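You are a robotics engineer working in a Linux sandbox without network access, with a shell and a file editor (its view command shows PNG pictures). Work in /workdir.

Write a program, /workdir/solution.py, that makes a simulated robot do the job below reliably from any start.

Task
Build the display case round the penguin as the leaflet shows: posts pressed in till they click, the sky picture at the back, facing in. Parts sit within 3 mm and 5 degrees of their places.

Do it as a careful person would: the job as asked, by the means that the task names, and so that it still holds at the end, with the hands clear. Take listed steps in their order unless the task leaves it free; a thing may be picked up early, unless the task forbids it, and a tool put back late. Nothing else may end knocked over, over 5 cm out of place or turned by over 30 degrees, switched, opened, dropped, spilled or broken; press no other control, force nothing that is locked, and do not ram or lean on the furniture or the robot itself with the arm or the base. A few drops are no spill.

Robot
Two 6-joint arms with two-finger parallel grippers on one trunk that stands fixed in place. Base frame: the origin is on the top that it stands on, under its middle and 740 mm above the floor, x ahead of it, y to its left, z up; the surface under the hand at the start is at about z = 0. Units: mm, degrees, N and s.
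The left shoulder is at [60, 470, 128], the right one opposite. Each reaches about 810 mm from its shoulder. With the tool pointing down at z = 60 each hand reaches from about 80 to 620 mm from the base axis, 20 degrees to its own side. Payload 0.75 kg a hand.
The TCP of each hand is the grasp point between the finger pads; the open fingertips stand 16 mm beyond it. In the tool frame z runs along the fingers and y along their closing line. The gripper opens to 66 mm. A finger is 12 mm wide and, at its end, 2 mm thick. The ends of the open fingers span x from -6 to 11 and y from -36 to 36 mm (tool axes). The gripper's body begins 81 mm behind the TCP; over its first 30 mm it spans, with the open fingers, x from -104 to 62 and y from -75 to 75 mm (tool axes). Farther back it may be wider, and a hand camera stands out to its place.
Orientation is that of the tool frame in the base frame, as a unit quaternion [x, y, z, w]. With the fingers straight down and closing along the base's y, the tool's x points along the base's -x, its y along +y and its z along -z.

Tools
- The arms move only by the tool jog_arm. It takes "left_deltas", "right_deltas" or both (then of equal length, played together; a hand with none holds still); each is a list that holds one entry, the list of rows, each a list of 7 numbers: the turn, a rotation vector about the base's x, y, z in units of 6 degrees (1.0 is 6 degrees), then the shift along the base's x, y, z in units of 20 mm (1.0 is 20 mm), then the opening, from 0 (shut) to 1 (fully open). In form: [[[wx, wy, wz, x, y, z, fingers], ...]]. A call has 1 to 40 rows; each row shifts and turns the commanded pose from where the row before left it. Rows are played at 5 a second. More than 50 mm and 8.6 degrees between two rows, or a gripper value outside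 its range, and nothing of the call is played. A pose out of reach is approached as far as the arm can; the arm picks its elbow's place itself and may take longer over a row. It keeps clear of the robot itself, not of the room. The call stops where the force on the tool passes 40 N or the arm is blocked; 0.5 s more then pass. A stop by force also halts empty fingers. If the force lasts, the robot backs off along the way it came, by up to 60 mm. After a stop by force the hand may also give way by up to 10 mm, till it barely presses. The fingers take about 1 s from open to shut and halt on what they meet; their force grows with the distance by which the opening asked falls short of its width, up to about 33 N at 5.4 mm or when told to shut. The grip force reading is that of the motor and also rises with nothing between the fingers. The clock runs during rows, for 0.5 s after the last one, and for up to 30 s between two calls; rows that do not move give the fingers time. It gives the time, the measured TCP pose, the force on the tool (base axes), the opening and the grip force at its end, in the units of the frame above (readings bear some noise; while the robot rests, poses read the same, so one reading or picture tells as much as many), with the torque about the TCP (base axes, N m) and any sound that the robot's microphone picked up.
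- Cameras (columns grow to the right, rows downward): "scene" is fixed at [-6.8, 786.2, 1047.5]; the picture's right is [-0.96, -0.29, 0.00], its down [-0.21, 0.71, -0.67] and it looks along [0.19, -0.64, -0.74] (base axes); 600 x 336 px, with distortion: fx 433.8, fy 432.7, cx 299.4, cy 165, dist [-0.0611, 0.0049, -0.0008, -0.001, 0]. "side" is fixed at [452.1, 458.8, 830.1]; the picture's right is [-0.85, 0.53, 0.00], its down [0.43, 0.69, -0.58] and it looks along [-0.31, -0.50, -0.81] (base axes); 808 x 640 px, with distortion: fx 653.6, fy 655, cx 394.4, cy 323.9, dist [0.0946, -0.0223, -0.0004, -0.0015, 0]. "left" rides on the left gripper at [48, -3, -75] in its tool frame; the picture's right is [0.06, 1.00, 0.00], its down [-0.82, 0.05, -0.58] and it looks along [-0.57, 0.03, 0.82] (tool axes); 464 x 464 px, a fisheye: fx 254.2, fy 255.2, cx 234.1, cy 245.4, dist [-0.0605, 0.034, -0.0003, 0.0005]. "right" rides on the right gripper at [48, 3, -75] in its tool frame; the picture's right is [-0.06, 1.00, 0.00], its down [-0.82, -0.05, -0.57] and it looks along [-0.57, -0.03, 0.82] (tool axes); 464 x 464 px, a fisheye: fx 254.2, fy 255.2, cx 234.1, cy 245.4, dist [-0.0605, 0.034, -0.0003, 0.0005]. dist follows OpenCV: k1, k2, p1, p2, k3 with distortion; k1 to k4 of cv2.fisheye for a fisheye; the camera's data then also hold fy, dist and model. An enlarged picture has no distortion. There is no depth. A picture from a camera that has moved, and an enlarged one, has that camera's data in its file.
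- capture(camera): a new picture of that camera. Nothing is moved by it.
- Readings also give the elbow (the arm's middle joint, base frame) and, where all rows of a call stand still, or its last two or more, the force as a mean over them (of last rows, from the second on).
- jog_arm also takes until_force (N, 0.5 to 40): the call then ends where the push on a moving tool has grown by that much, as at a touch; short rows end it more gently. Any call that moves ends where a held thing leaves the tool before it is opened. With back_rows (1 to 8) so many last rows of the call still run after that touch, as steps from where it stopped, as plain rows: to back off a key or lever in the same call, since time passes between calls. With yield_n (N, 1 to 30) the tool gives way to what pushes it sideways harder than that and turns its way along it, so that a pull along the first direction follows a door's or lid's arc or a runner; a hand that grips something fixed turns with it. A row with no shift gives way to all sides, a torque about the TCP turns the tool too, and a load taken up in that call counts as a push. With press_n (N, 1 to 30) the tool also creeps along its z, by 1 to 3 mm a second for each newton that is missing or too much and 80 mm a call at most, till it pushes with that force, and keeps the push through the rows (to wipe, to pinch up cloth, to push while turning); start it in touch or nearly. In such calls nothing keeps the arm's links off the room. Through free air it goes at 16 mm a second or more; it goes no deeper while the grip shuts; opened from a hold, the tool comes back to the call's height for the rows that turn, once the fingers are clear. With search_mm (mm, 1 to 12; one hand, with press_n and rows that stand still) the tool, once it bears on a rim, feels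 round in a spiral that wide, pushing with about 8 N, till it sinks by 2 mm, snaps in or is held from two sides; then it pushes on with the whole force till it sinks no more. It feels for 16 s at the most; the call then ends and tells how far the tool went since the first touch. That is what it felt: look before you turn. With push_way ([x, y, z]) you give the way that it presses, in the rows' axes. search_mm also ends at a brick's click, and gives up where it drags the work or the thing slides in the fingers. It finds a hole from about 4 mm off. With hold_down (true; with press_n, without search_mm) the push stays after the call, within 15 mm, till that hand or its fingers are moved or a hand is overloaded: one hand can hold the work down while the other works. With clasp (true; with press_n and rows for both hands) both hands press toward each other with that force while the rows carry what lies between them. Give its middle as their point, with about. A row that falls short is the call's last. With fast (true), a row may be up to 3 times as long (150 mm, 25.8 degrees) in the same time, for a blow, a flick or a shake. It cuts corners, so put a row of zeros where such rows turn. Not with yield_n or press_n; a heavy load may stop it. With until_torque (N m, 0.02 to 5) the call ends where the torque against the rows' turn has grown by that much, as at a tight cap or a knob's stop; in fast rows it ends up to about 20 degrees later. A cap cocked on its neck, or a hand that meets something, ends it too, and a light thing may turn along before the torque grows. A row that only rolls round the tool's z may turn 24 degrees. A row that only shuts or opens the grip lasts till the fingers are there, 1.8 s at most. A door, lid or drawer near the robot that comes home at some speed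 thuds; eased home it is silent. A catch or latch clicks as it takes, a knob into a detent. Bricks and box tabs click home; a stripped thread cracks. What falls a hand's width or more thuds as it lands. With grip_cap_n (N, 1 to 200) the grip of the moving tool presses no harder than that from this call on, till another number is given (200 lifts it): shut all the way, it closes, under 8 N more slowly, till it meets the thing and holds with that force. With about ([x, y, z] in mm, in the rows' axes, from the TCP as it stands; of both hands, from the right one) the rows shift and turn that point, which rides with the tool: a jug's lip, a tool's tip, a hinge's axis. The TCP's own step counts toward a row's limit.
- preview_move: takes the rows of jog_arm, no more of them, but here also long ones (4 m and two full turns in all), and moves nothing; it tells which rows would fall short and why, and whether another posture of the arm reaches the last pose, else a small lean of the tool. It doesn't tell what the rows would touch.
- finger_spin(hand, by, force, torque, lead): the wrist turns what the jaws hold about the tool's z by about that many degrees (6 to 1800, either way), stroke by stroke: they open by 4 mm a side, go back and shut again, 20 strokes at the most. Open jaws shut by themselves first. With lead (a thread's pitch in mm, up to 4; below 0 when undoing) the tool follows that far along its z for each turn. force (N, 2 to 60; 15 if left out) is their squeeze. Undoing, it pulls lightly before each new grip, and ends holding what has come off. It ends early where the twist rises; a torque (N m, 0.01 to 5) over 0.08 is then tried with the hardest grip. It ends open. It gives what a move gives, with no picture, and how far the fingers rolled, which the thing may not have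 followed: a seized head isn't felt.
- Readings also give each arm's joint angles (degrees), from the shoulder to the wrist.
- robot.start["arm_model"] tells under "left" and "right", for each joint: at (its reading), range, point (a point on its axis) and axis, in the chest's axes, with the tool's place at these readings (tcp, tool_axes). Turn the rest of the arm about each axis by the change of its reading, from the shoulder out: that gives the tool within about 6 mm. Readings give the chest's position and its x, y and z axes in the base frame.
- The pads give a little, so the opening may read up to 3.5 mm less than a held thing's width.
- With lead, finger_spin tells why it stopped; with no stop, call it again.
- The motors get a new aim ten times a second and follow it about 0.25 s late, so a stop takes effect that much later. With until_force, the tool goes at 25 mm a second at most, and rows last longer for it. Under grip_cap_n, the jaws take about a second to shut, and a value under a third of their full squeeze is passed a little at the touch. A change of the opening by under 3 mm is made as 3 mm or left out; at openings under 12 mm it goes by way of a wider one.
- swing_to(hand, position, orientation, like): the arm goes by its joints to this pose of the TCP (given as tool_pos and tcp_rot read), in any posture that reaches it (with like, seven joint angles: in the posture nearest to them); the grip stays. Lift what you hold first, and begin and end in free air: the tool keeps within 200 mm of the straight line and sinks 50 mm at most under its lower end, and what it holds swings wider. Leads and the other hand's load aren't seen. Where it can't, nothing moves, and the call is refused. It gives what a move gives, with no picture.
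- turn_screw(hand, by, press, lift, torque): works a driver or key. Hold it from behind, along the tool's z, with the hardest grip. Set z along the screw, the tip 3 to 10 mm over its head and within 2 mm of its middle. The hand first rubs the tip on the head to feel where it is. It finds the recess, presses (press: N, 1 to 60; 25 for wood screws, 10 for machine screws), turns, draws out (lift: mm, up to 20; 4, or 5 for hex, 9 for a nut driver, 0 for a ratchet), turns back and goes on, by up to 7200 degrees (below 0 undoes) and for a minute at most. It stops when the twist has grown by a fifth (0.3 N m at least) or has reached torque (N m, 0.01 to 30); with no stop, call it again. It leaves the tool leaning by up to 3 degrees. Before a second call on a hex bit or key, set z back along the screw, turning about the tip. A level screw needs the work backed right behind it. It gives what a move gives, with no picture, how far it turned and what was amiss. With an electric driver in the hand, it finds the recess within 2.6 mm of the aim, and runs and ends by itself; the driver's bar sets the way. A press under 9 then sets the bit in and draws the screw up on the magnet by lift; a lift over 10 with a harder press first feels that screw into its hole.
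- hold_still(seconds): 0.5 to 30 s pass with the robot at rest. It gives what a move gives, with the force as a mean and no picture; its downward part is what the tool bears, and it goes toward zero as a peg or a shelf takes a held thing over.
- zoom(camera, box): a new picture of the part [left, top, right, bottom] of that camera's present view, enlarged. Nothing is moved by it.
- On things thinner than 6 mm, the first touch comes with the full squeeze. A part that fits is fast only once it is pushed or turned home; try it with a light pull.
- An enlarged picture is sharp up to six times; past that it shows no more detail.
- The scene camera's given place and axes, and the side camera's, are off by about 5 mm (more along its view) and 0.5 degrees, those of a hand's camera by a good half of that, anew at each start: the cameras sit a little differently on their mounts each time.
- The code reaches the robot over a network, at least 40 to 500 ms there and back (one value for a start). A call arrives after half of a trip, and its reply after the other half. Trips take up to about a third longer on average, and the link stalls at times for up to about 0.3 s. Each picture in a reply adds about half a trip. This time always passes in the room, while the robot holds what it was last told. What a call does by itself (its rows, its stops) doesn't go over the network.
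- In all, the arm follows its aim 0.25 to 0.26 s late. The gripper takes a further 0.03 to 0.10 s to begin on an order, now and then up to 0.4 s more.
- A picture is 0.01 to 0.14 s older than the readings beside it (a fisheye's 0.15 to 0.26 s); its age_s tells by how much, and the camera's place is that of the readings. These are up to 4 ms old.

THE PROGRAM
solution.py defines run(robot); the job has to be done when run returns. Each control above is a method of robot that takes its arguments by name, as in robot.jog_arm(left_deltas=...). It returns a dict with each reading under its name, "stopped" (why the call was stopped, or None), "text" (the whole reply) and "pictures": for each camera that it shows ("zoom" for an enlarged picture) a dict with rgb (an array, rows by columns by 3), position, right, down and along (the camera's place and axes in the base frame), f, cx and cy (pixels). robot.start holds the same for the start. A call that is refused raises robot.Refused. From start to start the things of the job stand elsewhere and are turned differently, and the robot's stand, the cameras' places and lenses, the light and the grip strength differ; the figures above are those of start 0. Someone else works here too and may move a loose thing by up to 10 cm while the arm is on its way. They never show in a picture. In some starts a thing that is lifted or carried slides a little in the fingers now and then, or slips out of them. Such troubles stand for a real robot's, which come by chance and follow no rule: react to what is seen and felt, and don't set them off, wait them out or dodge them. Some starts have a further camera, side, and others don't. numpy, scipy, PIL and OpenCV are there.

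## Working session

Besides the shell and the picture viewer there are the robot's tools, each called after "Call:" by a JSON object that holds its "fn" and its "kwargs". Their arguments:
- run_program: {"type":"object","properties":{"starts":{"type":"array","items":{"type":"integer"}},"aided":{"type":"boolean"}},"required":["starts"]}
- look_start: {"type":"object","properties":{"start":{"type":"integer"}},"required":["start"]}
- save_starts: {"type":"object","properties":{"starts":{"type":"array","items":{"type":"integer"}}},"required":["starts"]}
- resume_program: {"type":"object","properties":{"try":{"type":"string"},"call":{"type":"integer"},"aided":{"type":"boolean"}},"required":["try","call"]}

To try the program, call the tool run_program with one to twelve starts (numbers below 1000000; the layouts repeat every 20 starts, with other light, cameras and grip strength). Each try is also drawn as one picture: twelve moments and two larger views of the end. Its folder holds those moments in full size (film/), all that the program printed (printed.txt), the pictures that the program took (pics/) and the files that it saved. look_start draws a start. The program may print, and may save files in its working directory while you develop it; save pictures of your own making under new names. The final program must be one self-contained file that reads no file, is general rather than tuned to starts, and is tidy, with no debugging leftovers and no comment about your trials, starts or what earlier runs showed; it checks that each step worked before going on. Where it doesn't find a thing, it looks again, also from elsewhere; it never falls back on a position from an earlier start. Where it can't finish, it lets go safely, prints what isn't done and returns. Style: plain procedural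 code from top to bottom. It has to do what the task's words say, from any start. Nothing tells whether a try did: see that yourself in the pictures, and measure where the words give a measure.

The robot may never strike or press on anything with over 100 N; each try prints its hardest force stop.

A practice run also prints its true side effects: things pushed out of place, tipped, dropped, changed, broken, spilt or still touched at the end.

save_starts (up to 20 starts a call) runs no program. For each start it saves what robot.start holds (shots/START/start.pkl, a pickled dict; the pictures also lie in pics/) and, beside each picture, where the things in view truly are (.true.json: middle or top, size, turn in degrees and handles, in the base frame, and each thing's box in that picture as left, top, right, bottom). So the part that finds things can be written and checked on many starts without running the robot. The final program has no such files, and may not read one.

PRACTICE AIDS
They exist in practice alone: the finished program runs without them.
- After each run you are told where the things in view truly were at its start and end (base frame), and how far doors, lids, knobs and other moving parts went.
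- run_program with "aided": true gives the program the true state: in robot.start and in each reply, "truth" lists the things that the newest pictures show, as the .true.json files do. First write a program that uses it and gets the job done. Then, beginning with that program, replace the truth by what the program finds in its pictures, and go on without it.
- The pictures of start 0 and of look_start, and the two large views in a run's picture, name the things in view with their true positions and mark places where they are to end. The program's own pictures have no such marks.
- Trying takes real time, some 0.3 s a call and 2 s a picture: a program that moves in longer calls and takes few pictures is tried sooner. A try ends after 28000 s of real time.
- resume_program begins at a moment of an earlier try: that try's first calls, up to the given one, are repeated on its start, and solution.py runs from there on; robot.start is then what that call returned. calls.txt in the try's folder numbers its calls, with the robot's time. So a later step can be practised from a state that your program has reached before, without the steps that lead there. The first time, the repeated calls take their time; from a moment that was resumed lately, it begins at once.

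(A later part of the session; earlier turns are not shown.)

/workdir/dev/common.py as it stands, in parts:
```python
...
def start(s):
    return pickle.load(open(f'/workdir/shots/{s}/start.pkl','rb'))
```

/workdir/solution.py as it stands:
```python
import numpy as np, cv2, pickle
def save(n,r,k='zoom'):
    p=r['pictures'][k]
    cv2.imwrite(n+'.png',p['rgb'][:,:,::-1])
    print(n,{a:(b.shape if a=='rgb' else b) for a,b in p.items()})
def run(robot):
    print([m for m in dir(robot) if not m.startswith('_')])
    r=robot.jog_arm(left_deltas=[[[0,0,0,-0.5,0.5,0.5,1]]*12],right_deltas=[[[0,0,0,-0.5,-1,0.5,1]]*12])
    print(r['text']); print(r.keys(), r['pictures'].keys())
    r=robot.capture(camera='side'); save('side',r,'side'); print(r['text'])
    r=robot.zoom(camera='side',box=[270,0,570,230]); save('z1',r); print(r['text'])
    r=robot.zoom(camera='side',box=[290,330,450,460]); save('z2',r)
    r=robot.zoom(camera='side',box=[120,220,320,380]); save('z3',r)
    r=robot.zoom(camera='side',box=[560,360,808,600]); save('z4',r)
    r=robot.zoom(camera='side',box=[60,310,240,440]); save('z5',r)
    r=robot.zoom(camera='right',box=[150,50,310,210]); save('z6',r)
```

View /workdir/runs/002_start4/film.png

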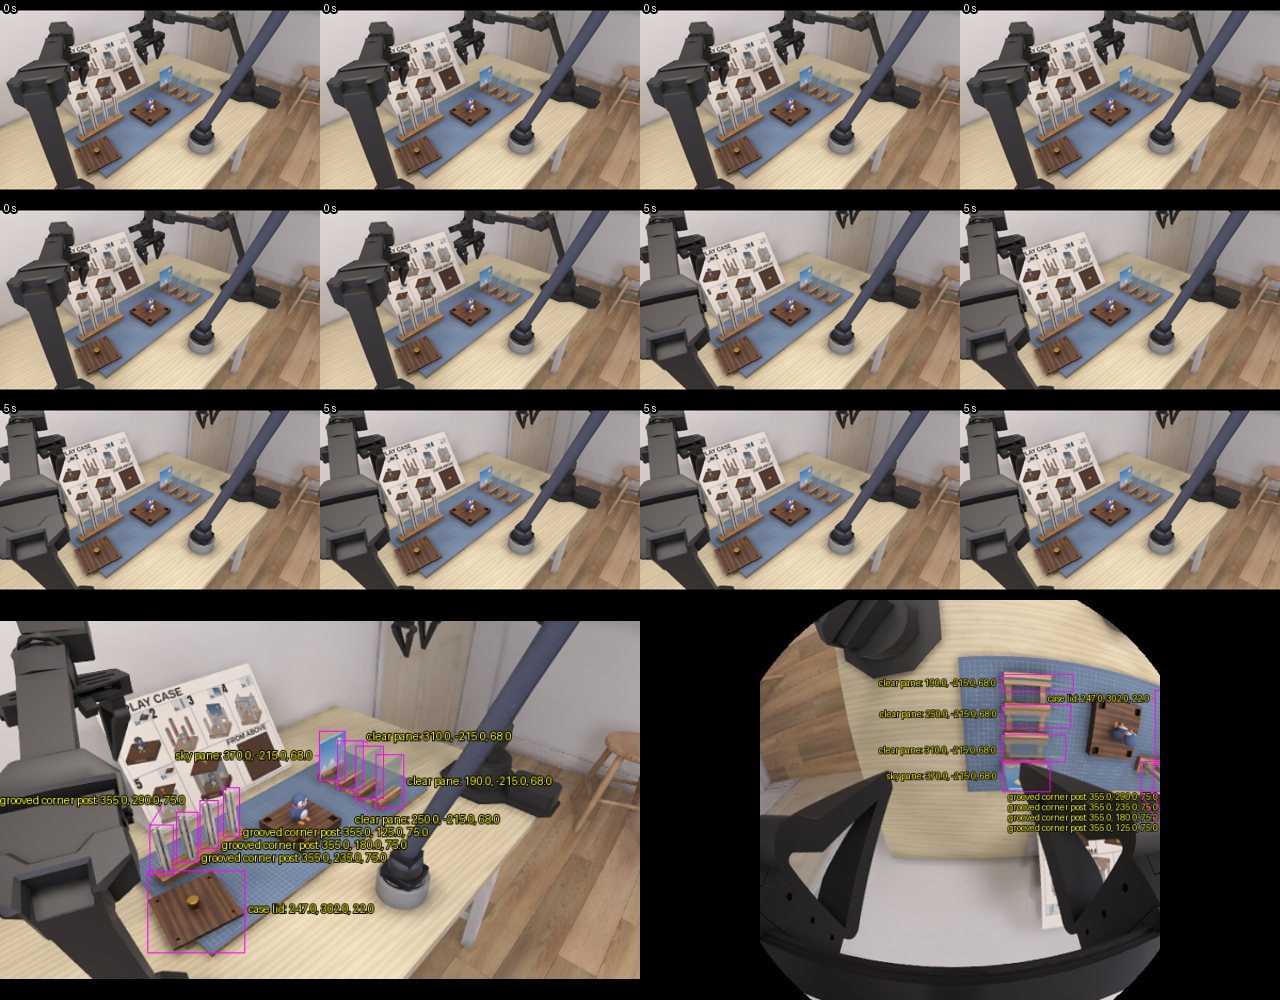

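```bash
cd /workdir/runs/002_start4; python3 -c "
import cv2,numpy as np
a=[cv2.imread(f'z{i}.png') for i in (2,3,4,5)]
cv2.imwrite('/workdir/dev/t.png',np.vstack([np.hstack(a[:2]),np.hstack(a[2:])]))"
```

```text
(no output)
```

View /workdir/dev/t.png

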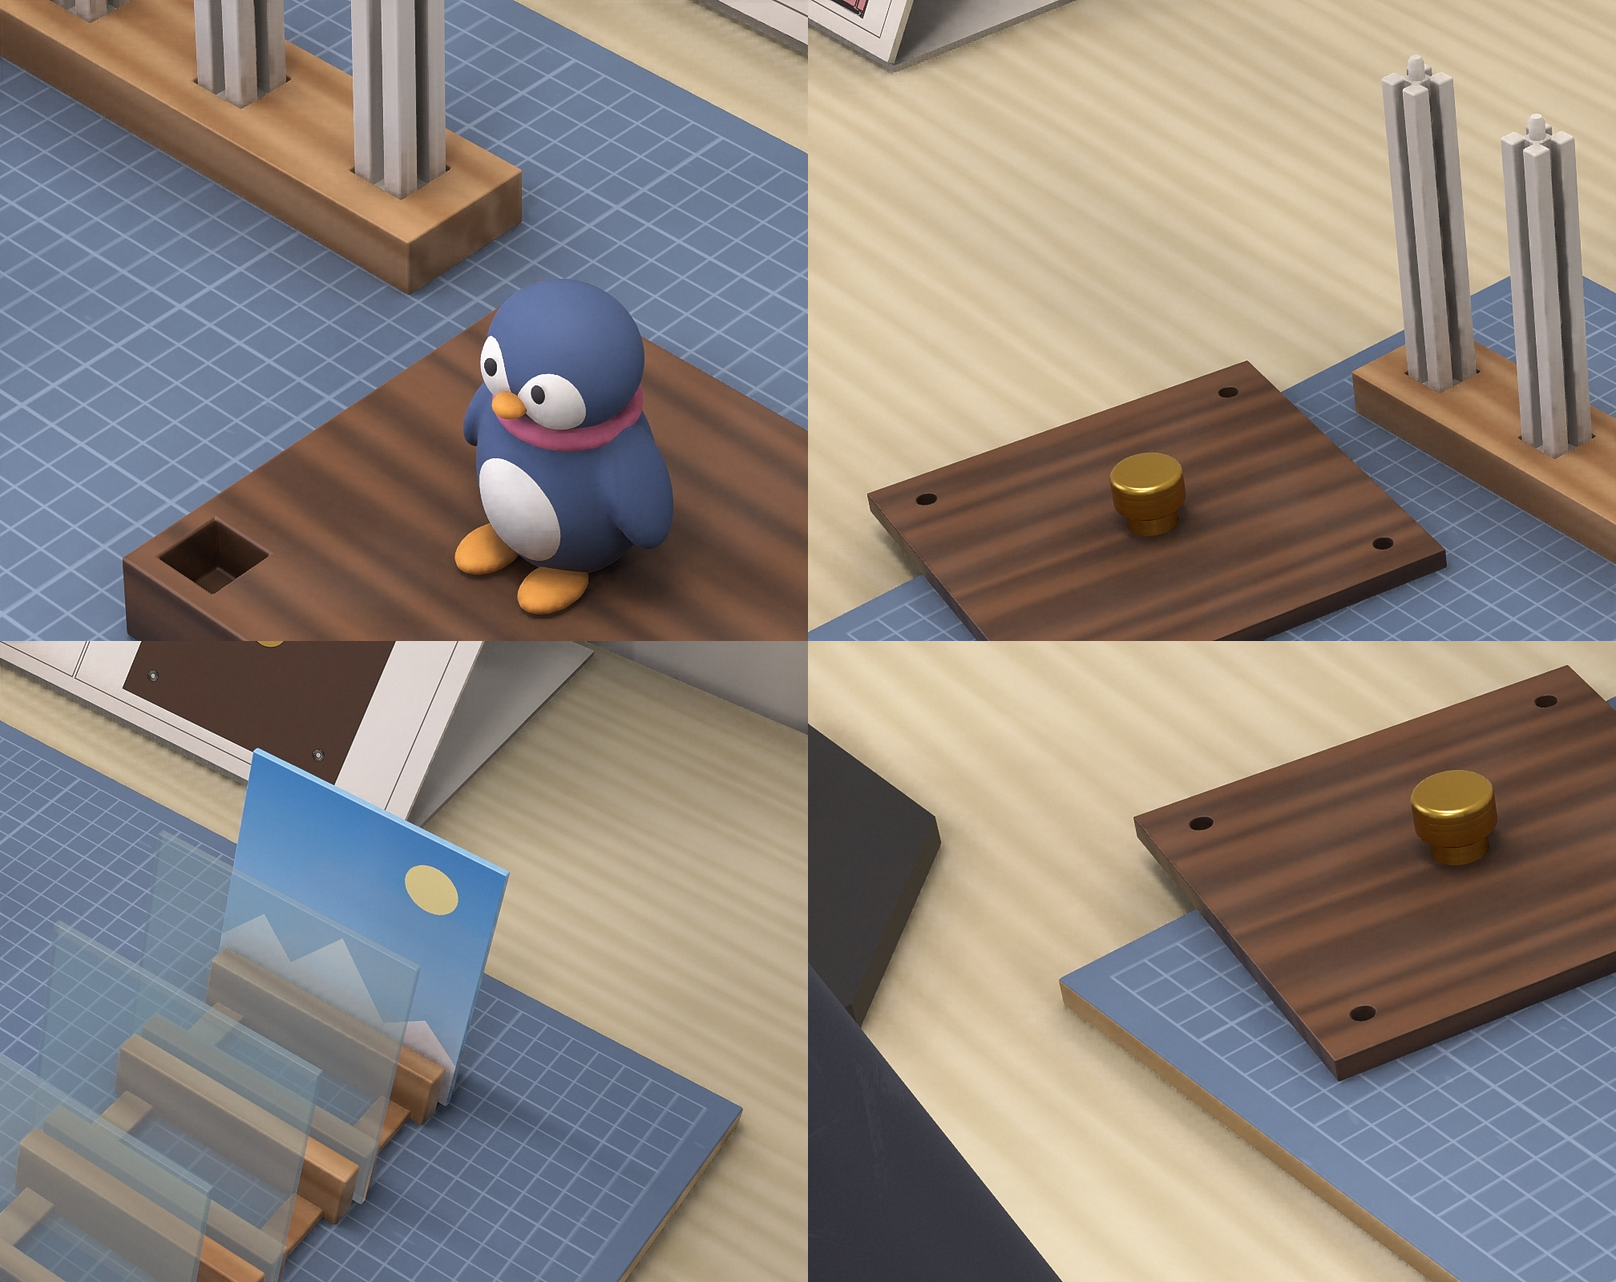

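View /workdir/runs/002_start4/side.png

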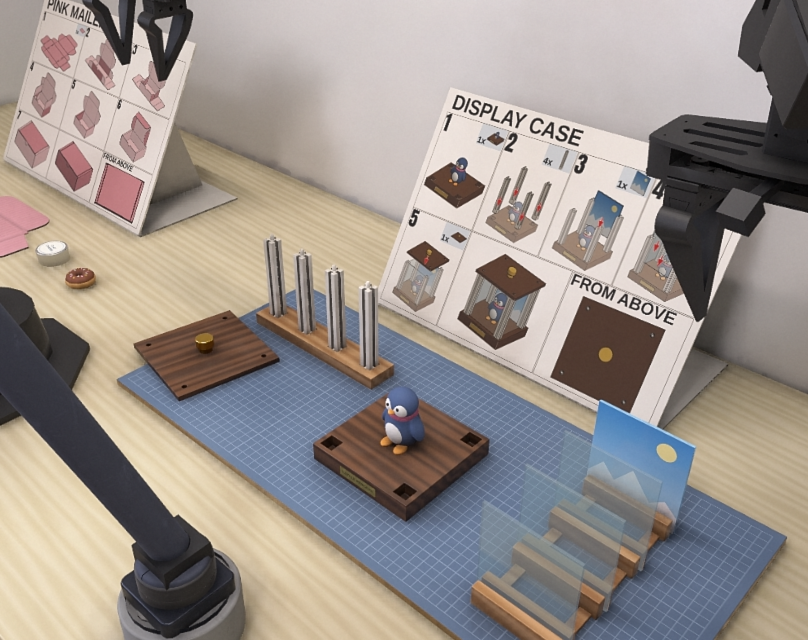

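```bash
cd /workdir; cat > dev/lib0.py <<'E'
import numpy as np, cv2, pickle, time
from scipy.spatial.transform import Rotation as Rot
np.set_printoptions(precision=2,suppress=True,linewidth=160)
def pose(r,h):
    return Rot.from_quat(r[h+'_tcp_rot']).as_matrix(), np.array(r[h+'_tool_pos'],float)
def rows_to(R0,p0,R1,p1,g,step=25,turn=6,n=1):
    w=np.degrees(Rot.from_matrix(R1@R0.T).as_rotvec()); d=p1-p0
    n=int(max(n,np.ceil(np.linalg.norm(d)/step),np.ceil(np.linalg.norm(w)/turn)))
    return [[*map(float,w/n/6),*map(float,d/n/20),g]]*n
def toolR(head,tilt):
    # head: direction (deg) the camera looks; tilt: lean of fingers toward it
    return (Rot.from_euler('z',head,degrees=True)*Rot.from_euler('y',180-tilt,degrees=True)).as_matrix()
def save(n,r,k='zoom'):
    p=r['pictures'][k]
    cv2.imwrite(n+'.png',p['rgb'][:,:,::-1])
E
cat dev/lib0.py - > solution.py <<'E'
def run(robot):
    s=robot.start
    r=robot.jog_arm(left_deltas=[[[0,0,0,-0.5,0.5,0.5,1]]*6],right_deltas=[[[0,0,0,-1,-2,0.5,1]]*8])
    r=robot.zoom(camera='side',box=[440,110,660,290]); save('l1',r)
    r=robot.zoom(camera='side',box=[380,200,620,380]); save('l2',r)
    r=robot.zoom(camera='side',box=[560,150,760,310]); save('l3',r)
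    r=robot.zoom(camera='side',box=[300,400,500,530]); save('l4',r)
    def step(d,n=1,pad=0):
        r=robot.jog_arm(left_deltas=[[[0,0,0,*[x/20/n for x in d],1]]*n+[[0,0,0,0,0,0,1]]*pad])
        return r
    r=step([0,0,0]); print(pose(r,'left')[1])
    r=step([0,-200,-100],10); p0=pose(r,'left')[1]; print(r['text'])
    for i in range(3):
        r=step([0,0,0]); print('zero',pose(r,'left')[1]-p0,r['left_wrist_force'],r['clock'])
    for ax in range(3):
        for sg in (1,-1):
            for i in range(10):
                d=[0,0,0]; d[ax]=sg*1.0
                r=step(d); print(ax,sg,pose(r,'left')[1]-p0,r['left_wrist_force'],r['left_joint angles'],r['left_tcp_rot'])
    print(robot.hold_still(seconds=1)['text'])
    print(robot.preview_move(left_deltas=[[[0,0,0,0,-20,0,1]]])['text'])
E
```

```text
(no output)
```

Call:
{"fn": "run_program", "kwargs": {"starts": [4]}}

```text
start 4: the program crashed; ended at 0 s after 1 calls; force stops 0; side effects: none; picture: runs/003_start4/film.png
truly, at the start (base frame, mm): sky pane middle [370.0, -215.0, 68.0], turned -90.0 degrees; clear pane middle [310.0, -215.0, 68.0], turned -90.0 degrees; clear pane middle [250.0, -215.0, 68.0], turned -90.0 degrees; clear pane middle [190.0, -215.0, 68.0], turned -90.0 degrees; case lid middle [247.0, 302.0, 22.0], turned 169.0 degrees; grooved corner post middle [355.0, 290.0, 75.0], turned -90.0 degrees; grooved corner post middle [355.0, 235.0, 75.0], turned -90.0 degrees; grooved corner post middle [355.0, 180.0, 75.0], turned -90.0 degrees; grooved corner post middle [355.0, 125.0, 75.0], turned -90.0 degrees; penguin plinth middle [275.0, 0.0, 54.0], turned -90.0 degrees; blue work board middle [295.0, 0.0, 16.0], turned -90.0 degrees; display case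 leaflet middle [582.0, 33.0, 133.0], turned -90.0 degrees; clay doughnut middle [240.0, 580.0, 9.0], turned 90.0 degrees
truly, at the end (base frame, mm): sky pane middle [370.0, -215.0, 68.0], turned -90.0 degrees; clear pane middle [310.0, -215.0, 68.0], turned -90.0 degrees; clear pane middle [250.0, -215.0, 68.0], turned -90.0 degrees; clear pane middle [190.0, -215.0, 68.0], turned -90.0 degrees; case lid middle [247.0, 302.0, 22.0], turned 169.0 degrees; grooved corner post middle [355.0, 290.0, 75.0], turned -90.0 degrees; grooved corner post middle [355.0, 235.0, 75.0], turned -90.0 degrees; grooved corner post middle [355.0, 180.0, 75.0], turned -90.0 degrees; grooved corner post middle [355.0, 125.0, 75.0], turned -90.0 degrees; penguin plinth middle [275.0, 0.0, 54.0], turned -90.0 degrees; blue work board middle [295.0, 0.0, 16.0], turned -90.0 degrees; display case leaflet middle [582.0, 33.0, 133.0], turned -90.0 degrees; clay doughnut middle [240.0, 580.0, 9.0], turned 90.0 degrees
Traceback (most recent call last):
  File "solution.py", line 18, in run
    r=robot.jog_arm(left_deltas=[[[0,0,0,-0.5,0.5,0.5,1]]*6],right_deltas=[[[0,0,0,-1,-2,0.5,1]]*8])
Refused: give rows for one hand, or as many for the one as for the other
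```

```bash
cd /workdir; sed -i 's/\[\[\[0,0,0,-0.5,0.5,0.5,1\]\]\*6\]/[[[0,0,0,-0.4,0.4,0.4,1]]*8]/' solution.py
```

```text
(no output)
```

Call:
{"fn": "run_program", "kwargs": {"starts": [4], "aided": true}}

```text
start 4: the program ran to its end; ended at 63 s after 72 calls; force stops 0; side effects: none; picture: runs/004_start4/film.png
truly, at the start (base frame, mm): sky pane middle [370.0, -215.0, 68.0], turned -90.0 degrees; clear pane middle [310.0, -215.0, 68.0], turned -90.0 degrees; clear pane middle [250.0, -215.0, 68.0], turned -90.0 degrees; clear pane middle [190.0, -215.0, 68.0], turned -90.0 degrees; case lid middle [247.0, 302.0, 22.0], turned 169.0 degrees; grooved corner post middle [355.0, 290.0, 75.0], turned -90.0 degrees; grooved corner post middle [355.0, 235.0, 75.0], turned -90.0 degrees; grooved corner post middle [355.0, 180.0, 75.0], turned -90.0 degrees; grooved corner post middle [355.0, 125.0, 75.0], turned -90.0 degrees; penguin plinth middle [275.0, 0.0, 54.0], turned -90.0 degrees; blue work board middle [295.0, 0.0, 16.0], turned -90.0 degrees; display case leaflet middle [582.0, 33.0, 133.0], turned -90.0 degrees; clay doughnut middle [240.0, 580.0, 9.0], turned 90.0 degrees
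truly, at the end (base frame, mm): sky pane middle [370.0, -215.0, 68.0], turned -90.0 degrees; clear pane middle [310.0, -215.0, 68.0], turned -90.0 degrees; clear pane middle [250.0, -215.0, 68.0], turned -90.0 degrees; clear pane middle [190.0, -215.0, 68.0], turned -90.0 degrees; case lid middle [247.0, 302.0, 22.0], turned 169.0 degrees; grooved corner post middle [355.0, 290.0, 75.0], turned -90.0 degrees; grooved corner post middle [355.0, 235.0, 75.0], turned -90.0 degrees; grooved corner post middle [355.0, 180.0, 75.0], turned -90.0 degrees; grooved corner post middle [355.0, 125.0, 75.0], turned -90.0 degrees; penguin plinth middle [275.0, 0.0, 54.0], turned -90.0 degrees; blue work board middle [295.0, 0.0, 16.0], turned -90.0 degrees; display case leaflet middle [582.0, 33.0, 133.0], turned -90.0 degrees
-0.1, 91.0, 51.6] [0.001, 1.0, 0.009, -0.005]
2 1 [ 1.2 -1.7  6.7] [-4.2, 4.0, -3.1] [51.8, 15.7, 0.0, 74.2, -0.1, 91.1, 51.6] [0.001, 1.0, 0.008, -0.004]
2 1 [ 0.8 -1.7  7.2] [-3.3, 4.5, -2.1] [51.8, 15.7, 0.0, 74.1, -0.1, 91.4, 51.6] [0.001, 1.0, 0.009, -0.005]
2 1 [ 1.3 -2.   9. ] [-2.6, 3.6, -2.0] [51.8, 15.7, 0.0, 73.7, -0.1, 91.6, 51.6] [0.001, 1.0, 0.008, -0.004]
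2 1 [ 1.1 -1.9  9.2] [-3.4, 4.2, -2.5] [51.8, 15.7, 0.0, 73.6, -0.1, 91.7, 51.6] [0.001, 1.0, 0.008, -0.004]
2 -1 [ 1.2 -2.   9.3] [-2.7, 4.1, -2.2] [51.8, 15.7, 0.0, 73.6, -0.1, 91.7, 51.6] [0.001, 1.0, 0.008, -0.004]
2 -1 [ 1.3 -2.   9.4] [-1.8, 1.5, -0.1] [51.8, 15.7, 0.0, 73.6, -0.1, 91.7, 51.6] [0.001, 1.0, 0.008, -0.004]
2 -1 [ 1.6 -2.5  9.3] [0.1, 0.3, 1.4] [51.8, 15.7, 0.0, 73.6, -0.1, 91.5, 51.6] [0.001, 1.0, 0.007, -0.004]
2 -1 [ 2.1 -3.   9.1] [1.4, -3.2, 2.7] [51.8, 15.8, 0.0, 73.6, -0.1, 91.3, 51.6] [0.001, 1.0, 0.005, -0.003]
2 -1 [ 2.  -3.   8.9] [0.0, 0.6, 1.8] [51.8, 15.8, 0.0, 73.6, -0.1, 91.3, 51.6] [0.001, 1.0, 0.005, -0.003]
2 -1 [ 2.3 -3.4  8.7] [1.2, -0.9, 1.1] [51.8, 15.8, 0.0, 73.6, -0.1, 91.1, 51.7] [0.001, 1.0, 0.004, -0.002]
2 -1 [ 2.1 -3.6  6.7] [0.5, -0.6, 3.0] [51.8, 15.8, 0.0, 74.0, -0.1, 90.8, 51.7] [0.001, 1.0, 0.005, -0.002]
2 -1 [ 2.1 -3.5  5.8] [0.4, -1.4, 1.8] [51.8, 15.8, 0.0, 74.2, -0.1, 90.6, 51.7] [0.001, 1.0, 0.005, -0.003]
2 -1 [ 2.  -3.6  4.3] [0.9, -1.8, 2.3] [51.8, 15.8, 0.0, 74.5, -0.1, 90.4, 51.7] [0.001, 1.0, 0.005, -0.003]
2 -1 [ 2.2 -3.7  2.7] [1.6, -1.7, 2.4] [51.8, 15.8, 0.0, 74.7, -0.1, 90.1, 51.7] [0.001, 1.0, 0.005, -0.003]
clock: 63.2
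left_tool_pos: [330.1, 126.7, 197.5]
left_tcp_rot: [0.001, 1.0, 0.005, -0.003]
left_wrist_force: [1.2, -1.6, 2.0]
left_mean force: [1.24, -1.74, 1.97]
left_moment: [0.08, 0.08, -0.01]
left_gripper_width: 66.0
left_grasp_force: 0.1
left_joint angles: [51.8, 15.8, 0.0, 74.8, -0.1, 90.1, 51.7]
left_elbow: [145.9, 361.0, 400.0]
right_tool_pos: [182.8, -405.6, 318.7]
right_tcp_rot: [-0.003, 1.0, 0.001, -0.002]
right_wrist_force: [-0.4, 0.0, -0.3]
right_mean force: [0.05, 0.33, 0.17]
right_moment: [-0.01, -0.01, 0.01]
right_gripper_width: 66.0
right_grasp_force: 0.0
right_joint angles: [27.4, -37.8, 0.0, 104.9, 0.3, 113.2, 27.1]
right_elbow: [-61.9, -532.9, 400.9]
chest position: [-0.0, -0.0, 128.0]
chest axes: [[1.0, 0.0, 0.0], [0.0, 1.0, 0.0], [0.0, 0.0, 1.0]]
left hand would fall short: row 1 (row 1: the arm is stretched; short by 274.0 mm and 0.0 degrees; no clear posture reaches the last pose from here)
```

```bash
cd /workdir/runs/004_start4; cat printed.txt; python3 -c "
import cv2,numpy as np
a=[cv2.imread(f'l{i}.png') for i in (1,2,3,4)]
cv2.imwrite('/workdir/dev/t.png',np.vstack([np.hstack(a[:2]),np.hstack(a[2:])]))"
```

```text
[332.9 322.6 295.9]
clock: 6.9
left_tool_pos: [328.0, 130.3, 195.1]
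left_tcp_rot: [0.003, 1.0, 0.01, -0.005]
left_wrist_force: [-4.2, 4.4, -1.0]
left_moment: [0.09, 0.04, -0.02]
left_gripper_width: 66.0
left_grasp_force: 0.0
left_joint angles: [51.8, 15.4, 0.0, 75.8, -0.2, 90.1, 51.5]
left_elbow: [145.1, 362.0, 401.1]
right_tool_pos: [184.0, -405.0, 319.2]
right_tcp_rot: [-0.003, 1.0, 0.001, -0.001]
right_wrist_force: [1.1, 0.4, 2.2]
right_moment: [-0.02, -0.09, 0.0]
right_gripper_width: 66.0
right_grasp_force: 0.0
right_joint angles: [27.5, -37.7, 0.0, 104.7, 0.2, 113.0, 27.2]
right_elbow: [-60.9, -533.2, 402.0]
left joints allow a turn about the tool's z of: [220.0, -120.0]
chest position: [-0.0, -0.0, 128.0]
chest axes: [[1.0, 0.0, 0.0], [0.0, 1.0, 0.0], [0.0, 0.0, 1.0]]
zero [ 0.3 -0.4  0.1] [-3.3, 4.2, -1.5] 7.7
zero [ 0.7 -0.3  0.4] [-3.8, 4.1, -1.9] 8.6
zero [ 0.8 -0.4  0.5] [-3.1, 3.1, -0.5] 9.4
0 1 [ 0.9 -0.7 -0.1] [-3.1, 3.8, -1.6] [51.8, 15.6, 0.0, 75.6, -0.2, 90.0, 51.5] [0.003, 1.0, 0.01, -0.005]
0 1 [ 1.4 -1.6  0. ] [-3.5, 3.3, -1.0] [51.8, 15.7, 0.0, 75.3, -0.2, 90.0, 51.5] [0.003, 1.0, 0.009, -0.004]
0 1 [ 1.9 -2.1  0. ] [-3.5, 3.4, -2.9] [51.8, 15.9, 0.0, 75.1, -0.2, 90.0, 51.5] [0.003, 1.0, 0.008, -0.004]
0 1 [ 3.1 -3.   0.3] [-3.7, 3.8, -1.6] [51.7, 16.1, 0.0, 74.8, -0.2, 90.0, 51.4] [0.003, 1.0, 0.008, -0.003]
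0 1 [ 3.9 -3.   0.2] [-3.1, 4.6, -2.6] [51.6, 16.2, 0.0, 74.7, -0.2, 90.1, 51.3] [0.002, 1.0, 0.007, -0.003]
0 1 [ 5.3 -2.5  0.3] [-3.3, 4.4, -1.5] [51.5, 16.3, 0.0, 74.6, -0.2, 90.1, 51.2] [0.002, 1.0, 0.007, -0.003]
0 1 [ 6.7 -2.8  0.2] [-3.3, 4.2, -2.7] [51.4, 16.4, 0.0, 74.3, -0.2, 90.2, 51.1] [0.002, 1.0, 0.007, -0.003]
0 1 [ 7.1 -3.1  0. ] [-2.7, 4.1, -3.0] [51.3, 16.6, 0.0, 74.1, -0.2, 90.2, 51.0] [0.002, 1.0, 0.007, -0.003]
0 1 [ 8.2 -2.2  0.1] [-4.0, 4.4, -1.9] [51.2, 16.7, 0.0, 74.0, -0.2, 90.3, 50.9] [0.002, 1.0, 0.007, -0.003]
0 1 [ 9.9 -2.8  0. ] [-2.7, 4.6, -1.6] [51.0, 16.9, 0.0, 73.6, -0.2, 90.4, 50.8] [0.002, 1.0, 0.007, -0.004]
0 -1 [ 9.9 -2.8  0.1] [-1.7, 2.9, -0.9] [51.0, 16.9, 0.0, 73.6, -0.2, 90.4, 50.8] [0.002, 1.0, 0.007, -0.003]
0 -1 [10.  -2.9  0.1] [-0.1, -1.0, 0.2] [51.0, 17.0, 0.0, 73.6, -0.1, 90.4, 50.8] [0.002, 1.0, 0.007, -0.003]
0 -1 [ 9.9 -2.9  0.1] [-0.4, -0.9, 0.3] [51.0, 17.0, 0.0, 73.6, -0.1, 90.4, 50.9] [0.001, 1.0, 0.007, -0.003]
0 -1 [ 9.7 -3.   0.1] [2.0, -2.0, 1.4] [51.0, 17.0, 0.0, 73.6, -0.1, 90.4, 50.9] [0.001, 1.0, 0.007, -0.004]
0 -1 [ 8.8 -3.3 -0.8] [2.5, -3.4, 2.1] [51.2, 17.0, 0.0, 73.8, -0.1, 90.4, 51.1] [0.001, 1.0, 0.009, -0.004]
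0 -1 [ 7.8 -3.  -1.5] [3.4, -2.7, 1.8] [51.2, 16.9, 0.0, 73.9, -0.1, 90.4, 51.1] [0.001, 1.0, 0.01, -0.005]
0 -1 [ 6.7 -3.6 -2. ] [2.1, -4.0, 1.8] [51.4, 16.9, 0.0, 74.0, -0.1, 90.4, 51.2] [0.001, 1.0, 0.01, -0.006]
0 -1 [ 5.5 -4.4 -2.6] [2.3, -4.0, 1.9] [51.6, 16.9, 0.0, 74.1, -0.1, 90.3, 51.4] [0.001, 1.0, 0.01, -0.006]
0 -1 [ 5.2 -4.5 -2.7] [3.6, -4.0, 1.2] [51.6, 16.9, 0.0, 74.2, -0.1, 90.3, 51.5] [0.001, 1.0, 0.011, -0.006]
0 -1 [ 4.3 -4.  -4.1] [4.8, -4.4, 2.0] [51.7, 16.9, 0.0, 74.5, -0.1, 90.2, 51.5] [0.001, 1.0, 0.011, -0.007]
1 1 [ 4.2 -4.  -4.1] [3.2, -5.1, 1.1] [51.7, 16.9, 0.0, 74.5, -0.1, 90.2, 51.5] [0.001, 1.0, 0.011, -0.007]
1 1 [ 3.7 -3.4 -5.4] [4.1, -6.0, 1.6] [51.7, 16.9, 0.0, 74.8, -0.1, 90.2, 51.5] [0.001, 1.0, 0.013, -0.009]
1 1 [ 3.2 -2.6 -5.6] [4.3, -6.2, 1.6] [51.7, 16.6, 0.0, 75.1, -0.1, 90.0, 51.5] [0.001, 1.0, 0.013, -0.009]
1 1 [ 2.3 -1.6 -6.2] [3.9, -5.0, 1.6] [51.7, 16.4, 0.0, 75.5, -0.1, 89.9, 51.5] [0.001, 1.0, 0.013, -0.009]
1 1 [ 1.9 -0.8 -5.2] [4.1, -5.5, 1.2] [51.7, 16.2, 0.0, 75.7, -0.1, 89.9, 51.4] [0.002, 1.0, 0.013, -0.009]
1 1 [ 2.4 -0.2 -5.3] [4.1, -5.5, 1.2] [51.6, 16.2, 0.0, 75.8, -0.1, 89.9, 51.3] [0.002, 1.0, 0.013, -0.009]
1 1 [ 2.   1.  -5.9] [4.7, -5.4, 0.5] [51.5, 15.9, 0.0, 76.3, -0.1, 89.6, 51.2] [0.002, 1.0, 0.013, -0.009]
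1 1 [ 1.7  2.5 -5.9] [4.5, -5.6, 1.7] [51.4, 15.6, 0.0, 76.6, -0.1, 89.5, 51.1] [0.002, 1.0, 0.013, -0.009]
1 1 [ 1.6  2.6 -5.9] [4.0, -6.0, 0.7] [51.4, 15.6, 0.0, 76.7, -0.1, 89.5, 51.1] [0.002, 1.0, 0.013, -0.009]
1 1 [ 1.7  4.2 -5.5] [4.0, -5.3, 2.8] [51.3, 15.4, 0.0, 77.0, -0.1, 89.5, 51.0] [0.002, 1.0, 0.013, -0.009]
1 -1 [ 1.6  4.3 -5.5] [3.2, -3.5, 1.1] [51.3, 15.3, 0.0, 77.0, -0.1, 89.4, 51.0] [0.002, 1.0, 0.013, -0.009]
1 -1 [ 1.6  4.3 -5.4] [0.9, -1.4, -1.4] [51.3, 15.3, 0.0, 77.0, -0.1, 89.4, 51.0] [0.002, 1.0, 0.013, -0.009]
1 -1 [ 1.6  4.3 -5.2] [-1.1, 2.2, -2.7] [51.3, 15.3, 0.0, 77.0, -0.1, 89.4, 51.0] [0.002, 1.0, 0.013, -0.009]
1 -1 [ 1.6  4.3 -4.8] [-0.3, 1.2, -1.1] [51.3, 15.3, 0.0, 77.0, -0.1, 89.5, 51.0] [0.002, 1.0, 0.012, -0.008]
1 -1 [ 2.2  3.7 -3.9] [-2.2, 2.3, -3.0] [51.3, 15.3, 0.0, 76.8, -0.1, 89.5, 51.2] [0.001, 1.0, 0.011, -0.007]
1 -1 [ 2.4  2.9 -2.3] [-2.8, 3.4, -2.6] [51.3, 15.3, 0.0, 76.5, -0.1, 89.5, 51.2] [0.001, 1.0, 0.009, -0.006]
1 -1 [ 1.8  1.5 -0.3] [-2.4, 3.9, -2.2] [51.5, 15.3, 0.0, 76.1, -0.1, 89.7, 51.3] [0.001, 1.0, 0.008, -0.004]
1 -1 [1.5 0.4 0.8] [-3.0, 3.8, -2.4] [51.6, 15.3, 0.0, 75.9, -0.1, 89.8, 51.4] [0.001, 1.0, 0.007, -0.004]
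1 -1 [1.6 0.2 0.3] [-2.9, 4.0, -2.5] [51.6, 15.4, 0.0, 75.8, -0.1, 89.8, 51.5] [0.001, 1.0, 0.008, -0.004]
1 -1 [ 1.4 -1.3  0.6] [-3.4, 4.5, -2.8] [51.8, 15.5, 0.0, 75.5, -0.1, 89.9, 51.6] [0.001, 1.0, 0.007, -0.004]
2 1 [ 1.6 -1.8  1.8] [-3.0, 5.0, -3.1] [51.8, 15.6, 0.0, 75.2, -0.1, 90.1, 51.6] [0.001, 1.0, 0.007, -0.004]
2 1 [ 1.4 -1.6  2.2] [-3.7, 4.5, -2.0] [51.8, 15.7, 0.0, 75.1, -0.1, 90.3, 51.6] [0.001, 1.0, 0.008, -0.004]
2 1 [ 1.4 -1.7  2.3] [-2.9, 4.8, -3.0] [51.8, 15.7, 0.0, 75.0, -0.1, 90.3, 51.6] [0.001, 1.0, 0.008, -0.004]
2 1 [ 0.9 -1.6  3.3] [-3.4, 3.5, -3.0] [51.8, 15.7, 0.0, 74.8, -0.1, 90.6, 51.6] [0.001, 1.0, 0.009, -0.004]
2 1 [ 1.2 -1.6  4.1] [-2.5, 3.5, -2.1] [51.8, 15.7, 0.0, 74.7, -0.1, 90.8, 51.6] [0.001, 1.0, 0.008, -0.004]
2 1 [ 0.8 -1.5  4.8] [-2.7, 3.8, -2.5] [51.8, 15.7, 0.0, 74.5, -0.1, 91.0, 51.6] [0.001, 1.0, 0.009, -0.005]
2 1 [ 1.2 -1.7  6.7] [-4.2, 4.0, -3.1] [51.8, 15.7, 0.0, 74.2, -0.1, 91.1, 51.6] [0.001, 1.0, 0.008, -0.004]
2 1 [ 0.8 -1.7  7.2] [-3.3, 4.5, -2.1] [51.8, 15.7, 0.0, 74.1, -0.1, 91.4, 51.6] [0.001, 1.0, 0.009, -0.005]
2 1 [ 1.3 -2.   9. ] [-2.6, 3.6, -2.0] [51.8, 15.7, 0.0, 73.7, -0.1, 91.6, 51.6] [0.001, 1.0, 0.008, -0.004]
2 1 [ 1.1 -1.9  9.2] [-3.4, 4.2, -2.5] [51.8, 15.7, 0.0, 73.6, -0.1, 91.7, 51.6] [0.001, 1.0, 0.008, -0.004]
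2 -1 [ 1.2 -2.   9.3] [-2.7, 4.1, -2.2] [51.8, 15.7, 0.0, 73.6, -0.1, 91.7, 51.6] [0.001, 1.0, 0.008, -0.004]
2 -1 [ 1.3 -2.   9.4] [-1.8, 1.5, -0.1] [51.8, 15.7, 0.0, 73.6, -0.1, 91.7, 51.6] [0.001, 1.0, 0.008, -0.004]
2 -1 [ 1.6 -2.5  9.3] [0.1, 0.3, 1.4] [51.8, 15.7, 0.0, 73.6, -0.1, 91.5, 51.6] [0.001, 1.0, 0.007, -0.004]
2 -1 [ 2.1 -3.   9.1] [1.4, -3.2, 2.7] [51.8, 15.8, 0.0, 73.6, -0.1, 91.3, 51.6] [0.001, 1.0, 0.005, -0.003]
2 -1 [ 2.  -3.   8.9] [0.0, 0.6, 1.8] [51.8, 15.8, 0.0, 73.6, -0.1, 91.3, 51.6] [0.001, 1.0, 0.005, -0.003]
2 -1 [ 2.3 -3.4  8.7] [1.2, -0.9, 1.1] [51.8, 15.8, 0.0, 73.6, -0.1, 91.1, 51.7] [0.001, 1.0, 0.004, -0.002]
2 -1 [ 2.1 -3.6  6.7] [0.5, -0.6, 3.0] [51.8, 15.8, 0.0, 74.0, -0.1, 90.8, 51.7] [0.001, 1.0, 0.005, -0.002]
2 -1 [ 2.1 -3.5  5.8] [0.4, -1.4, 1.8] [51.8, 15.8, 0.0, 74.2, -0.1, 90.6, 51.7] [0.001, 1.0, 0.005, -0.003]
2 -1 [ 2.  -3.6  4.3] [0.9, -1.8, 2.3] [51.8, 15.8, 0.0, 74.5, -0.1, 90.4, 51.7] [0.001, 1.0, 0.005, -0.003]
2 -1 [ 2.2 -3.7  2.7] [1.6, -1.7, 2.4] [51.8, 15.8, 0.0, 74.7, -0.1, 90.1, 51.7] [0.001, 1.0, 0.005, -0.003]
clock: 63.2
left_tool_pos: [330.1, 126.7, 197.5]
left_tcp_rot: [0.001, 1.0, 0.005, -0.003]
left_wrist_force: [1.2, -1.6, 2.0]
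left_mean force: [1.24, -1.74, 1.97]
left_moment: [0.08, 0.08, -0.01]
left_gripper_width: 66.0
left_grasp_force: 0.1
left_joint angles: [51.8, 15.8, 0.0, 74.8, -0.1, 90.1, 51.7]
left_elbow: [145.9, 361.0, 400.0]
right_tool_pos: [182.8, -405.6, 318.7]
right_tcp_rot: [-0.003, 1.0, 0.001, -0.002]
right_wrist_force: [-0.4, 0.0, -0.3]
right_mean force: [0.05, 0.33, 0.17]
right_moment: [-0.01, -0.01, 0.01]
right_gripper_width: 66.0
right_grasp_force: 0.0
right_joint angles: [27.4, -37.8, 0.0, 104.9, 0.3, 113.2, 27.1]
right_elbow: [-61.9, -532.9, 400.9]
chest position: [-0.0, -0.0, 128.0]
chest axes: [[1.0, 0.0, 0.0], [0.0, 1.0, 0.0], [0.0, 0.0, 1.0]]
left hand would fall short: row 1 (row 1: the arm is stretched; short by 274.0 mm and 0.0 degrees; no clear posture reaches the last pose from here)
```

View /workdir/dev/t.png

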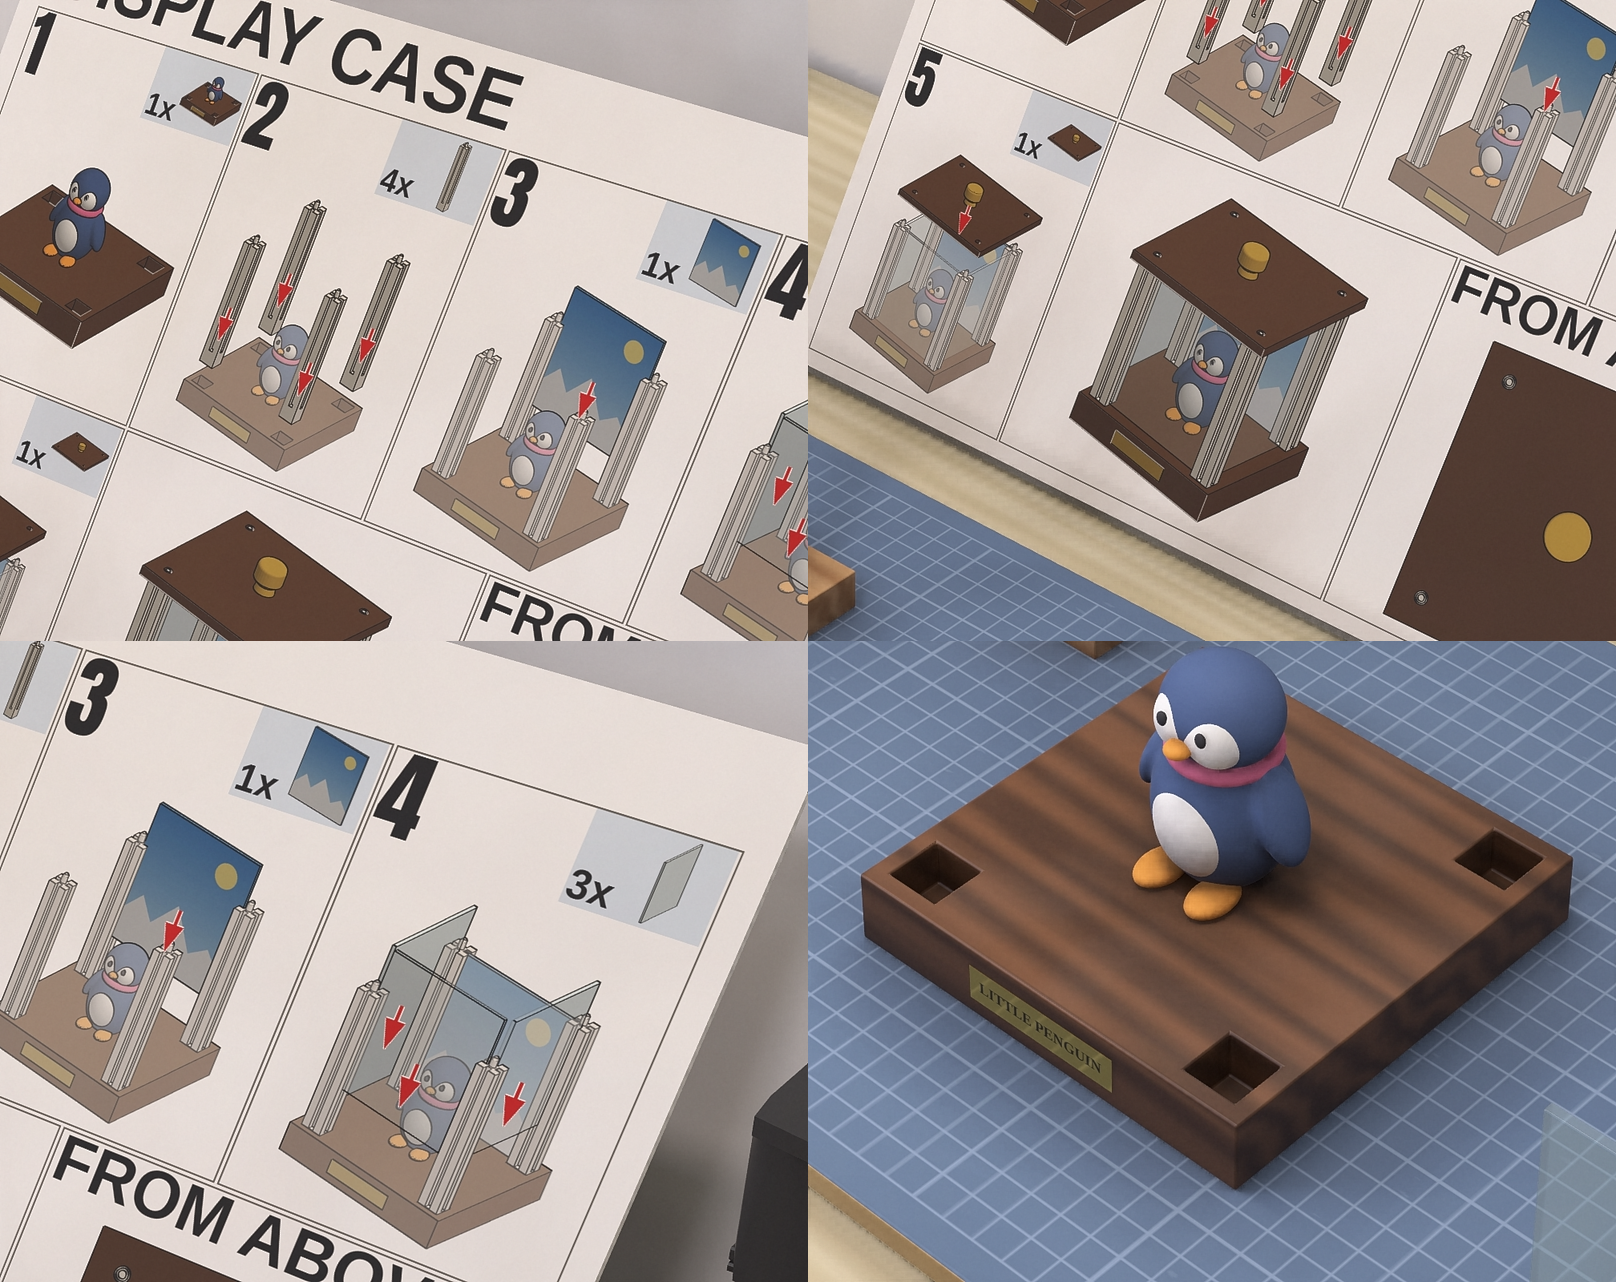

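```bash
cd /workdir; cat >> dev/lib0.py <<'E'
LOG=[]
CMD={}
def init(robot):
    for h in ('left','right'): CMD[h]=pose(robot.start,h)
def log(tag,r,**k):
    LOG.append(dict(tag=tag,r={a:b for a,b in r.items() if a!='text'},cmd=dict(CMD),**k))
def dump(): pickle.dump(LOG,open('log.pkl','wb'))
def go(robot,h,R,p,g=1,pad=2,**k):
    p=np.array(p,float)
    rows=rows_to(*CMD[h],R,p,g,**k)+[[0,0,0,0,0,0,g]]*pad
    for i in range(0,len(rows),40):
        r=robot.jog_arm(**{h+'_deltas':[rows[i:i+40]]})
        if r['stopped']: print('STOP',r['stopped'])
    CMD[h]=(R,p)
    return r
E
cat dev/lib0.py - > solution.py <<'E'
def run(robot):
    init(robot); t0=time.time()
    P=np.array([t['centre'] for t in robot.start['truth'] if t['name']=='penguin plinth'][0]); P[2]=0
    def shot(h,tag,boxes=()):
        r=robot.capture(camera=h); log(tag,r,hand=h)
        R,p=pose(r,h); print(tag,p-CMD[h][1],np.degrees(Rot.from_matrix(R@CMD[h][0].T).as_rotvec()),r[h+'_joint angles'],r['clock'],round(time.time()-t0,1))
        cam=r['pictures'][h]
        for X,half in boxes:
            d=np.array(X)+P-cam['position']; v=np.array([d@cam['right'],d@cam['down'],d@cam['along']])
            th=np.arctan2(np.hypot(v[0],v[1]),v[2]); uv=v[:2]/np.hypot(v[0],v[1])*th*(1-.06*th*th+.034*th**4)*cam['f']+[cam['cx'],cam['cy']]
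            uv=np.clip(uv,half,464-half)
            r=robot.zoom(camera=h,box=[float(x) for x in (*(uv-half),*(uv+half))]); log(tag+'z',r,hand=h,box=(*(uv-half),*(uv+half)))
    go(robot,'right',toolR(45,0),[230,-330,300])
    go(robot,'left',toolR(-45,0),P+[0,150,260]); shot('left','a')
    go(robot,'left',toolR(-90,0),P+[80,100,200]); shot('left','b',[([80,125,135],40),([52,52,27],40)])
    go(robot,'left',toolR(-90,0),P+[80,260,200]); shot('left','c',[([80,290,135],40),([80,235,135],40)])
    go(robot,'left',toolR(-90,40),P+[80,300,190]); shot('left','d',[([80,290,135],50),([80,290,20],50)])
    go(robot,'left',toolR(-90,40),P+[80,290,190]);
    go(robot,'left',toolR(-90,40),P+[-52,52,190]);
    go(robot,'left',toolR(-90,40),P+[-52,52,130]); shot('left','e',[([-52,52,27],45)])
    go(robot,'left',toolR(-90,40),P+[-52,-52,140]); shot('left','f',[([-52,-52,27],45)])
    go(robot,'left',toolR(-90,40),P+[-52,-52,190]);
    go(robot,'left',toolR(-90,40),P+[52,-52,190]);
    go(robot,'left',toolR(-90,40),P+[52,-52,135]); shot('left','g',[([52,-52,27],45)])
    go(robot,'left',toolR(-90,40),P+[52,-52,190]);
    go(robot,'left',toolR(-90,0),P+[-52,40,190]);
    go(robot,'left',toolR(-90,0),P+[-52,20,100]); shot('left','h',[([-52,52,27],40)])
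    go(robot,'left',toolR(-90,0),P+[-52,20,200]);
    go(robot,'left',toolR(-45,0),P+[-20,280,200]); shot('left','i')
    go(robot,'left',toolR(-45,0),P+[-20,280,110]); shot('left','j',[([-28,302,25],70)])
    go(robot,'left',toolR(-45,0),P+[-20,280,280])
    go(robot,'right',toolR(90,0),P+[0,-150,250]); shot('right','k')
    go(robot,'right',toolR(90,35),P+[95,-215,180]); shot('right','l',[([95,-263,70],80)])
    go(robot,'right',toolR(90,35),P+[-25,-215,180]); shot('right','m',[([-25,-263,70],80)])
    go(robot,'right',toolR(0,0),P+[-40,-215,190]); shot('right','n',[([-85,-215,30],70)])
    go(robot,'right',toolR(45,35),P+[-80,-120,200]); shot('right','o',[([0,0,50],80)])
    go(robot,'right',toolR(90,35),P+[52,0,237]); shot('right','p')
    go(robot,'right',toolR(0,35),P+[0,-52,237]); shot('right','q')
    dump()
E
```

```text
(no output)
```

Call:
{"fn": "run_program", "kwargs": {"starts": [4], "aided": true}}

```text
start 4: the program crashed; ended at 6 s after 3 calls; force stops 0; side effects: none; picture: runs/005_start4/film.png
truly, at the start (base frame, mm): sky pane middle [370.0, -215.0, 68.0], turned -90.0 degrees; clear pane middle [310.0, -215.0, 68.0], turned -90.0 degrees; clear pane middle [250.0, -215.0, 68.0], turned -90.0 degrees; clear pane middle [190.0, -215.0, 68.0], turned -90.0 degrees; case lid middle [247.0, 302.0, 22.0], turned 169.0 degrees; grooved corner post middle [355.0, 290.0, 75.0], turned -90.0 degrees; grooved corner post middle [355.0, 235.0, 75.0], turned -90.0 degrees; grooved corner post middle [355.0, 180.0, 75.0], turned -90.0 degrees; grooved corner post middle [355.0, 125.0, 75.0], turned -90.0 degrees; penguin plinth middle [275.0, 0.0, 54.0], turned -90.0 degrees; blue work board middle [295.0, 0.0, 16.0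], turned -90.0 degrees; display case leaflet middle [582.0, 33.0, 133.0], turned -90.0 degrees; clay doughnut middle [240.0, 580.0, 9.0], turned 90.0 degrees
truly, at the end (base frame, mm): sky pane middle [370.0, -215.0, 68.0], turned -90.0 degrees; clear pane middle [310.0, -215.0, 68.0], turned -90.0 degrees; clear pane middle [250.0, -215.0, 68.0], turned -90.0 degrees; clear pane middle [190.0, -215.0, 68.0], turned -90.0 degrees; case lid middle [247.0, 302.0, 22.0], turned 169.0 degrees; grooved corner post middle [355.0, 290.0, 75.0], turned -90.0 degrees; grooved corner post middle [355.0, 235.0, 75.0], turned -90.0 degrees; grooved corner post middle [355.0, 180.0, 75.0], turned -90.0 degrees; grooved corner post middle [355.0, 125.0, 75.0], turned -90.0 degrees; penguin plinth middle [275.0, 0.0, 54.0], turned -90.0 degrees; blue work board middle [295.0, 0.0, 16.0], turned -90.0 degrees; display case leaflet middle [582.0, 33.0, 133.0], turned -90.0 degrees
Traceback (most recent call last):
  File "solution.py", line 44, in run
    go(robot,'left',toolR(-45,0),P+[0,150,260]); shot('left','a')
                                                 ~~~~^^^^^^^^^^^^
  File "solution.py", line 36, in shot
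    R,p=pose(r,h); print(tag,p-CMD[h][1],np.degrees(Rot.from_matrix(R@CMD[h][0].T).as_rotvec()),r[h+'_joint angles'],r['clock'],round(time.time()-t0,1))
        ~~~~^^^^^
  File "solution.py", line 5, in pose
    return Rot.from_quat(r[h+'_tcp_rot']).as_matrix(), np.array(r[h+'_tool_pos'],float)
                         ~^^^^^^^^^^^^^^
KeyError: 'left_tcp_rot'
```

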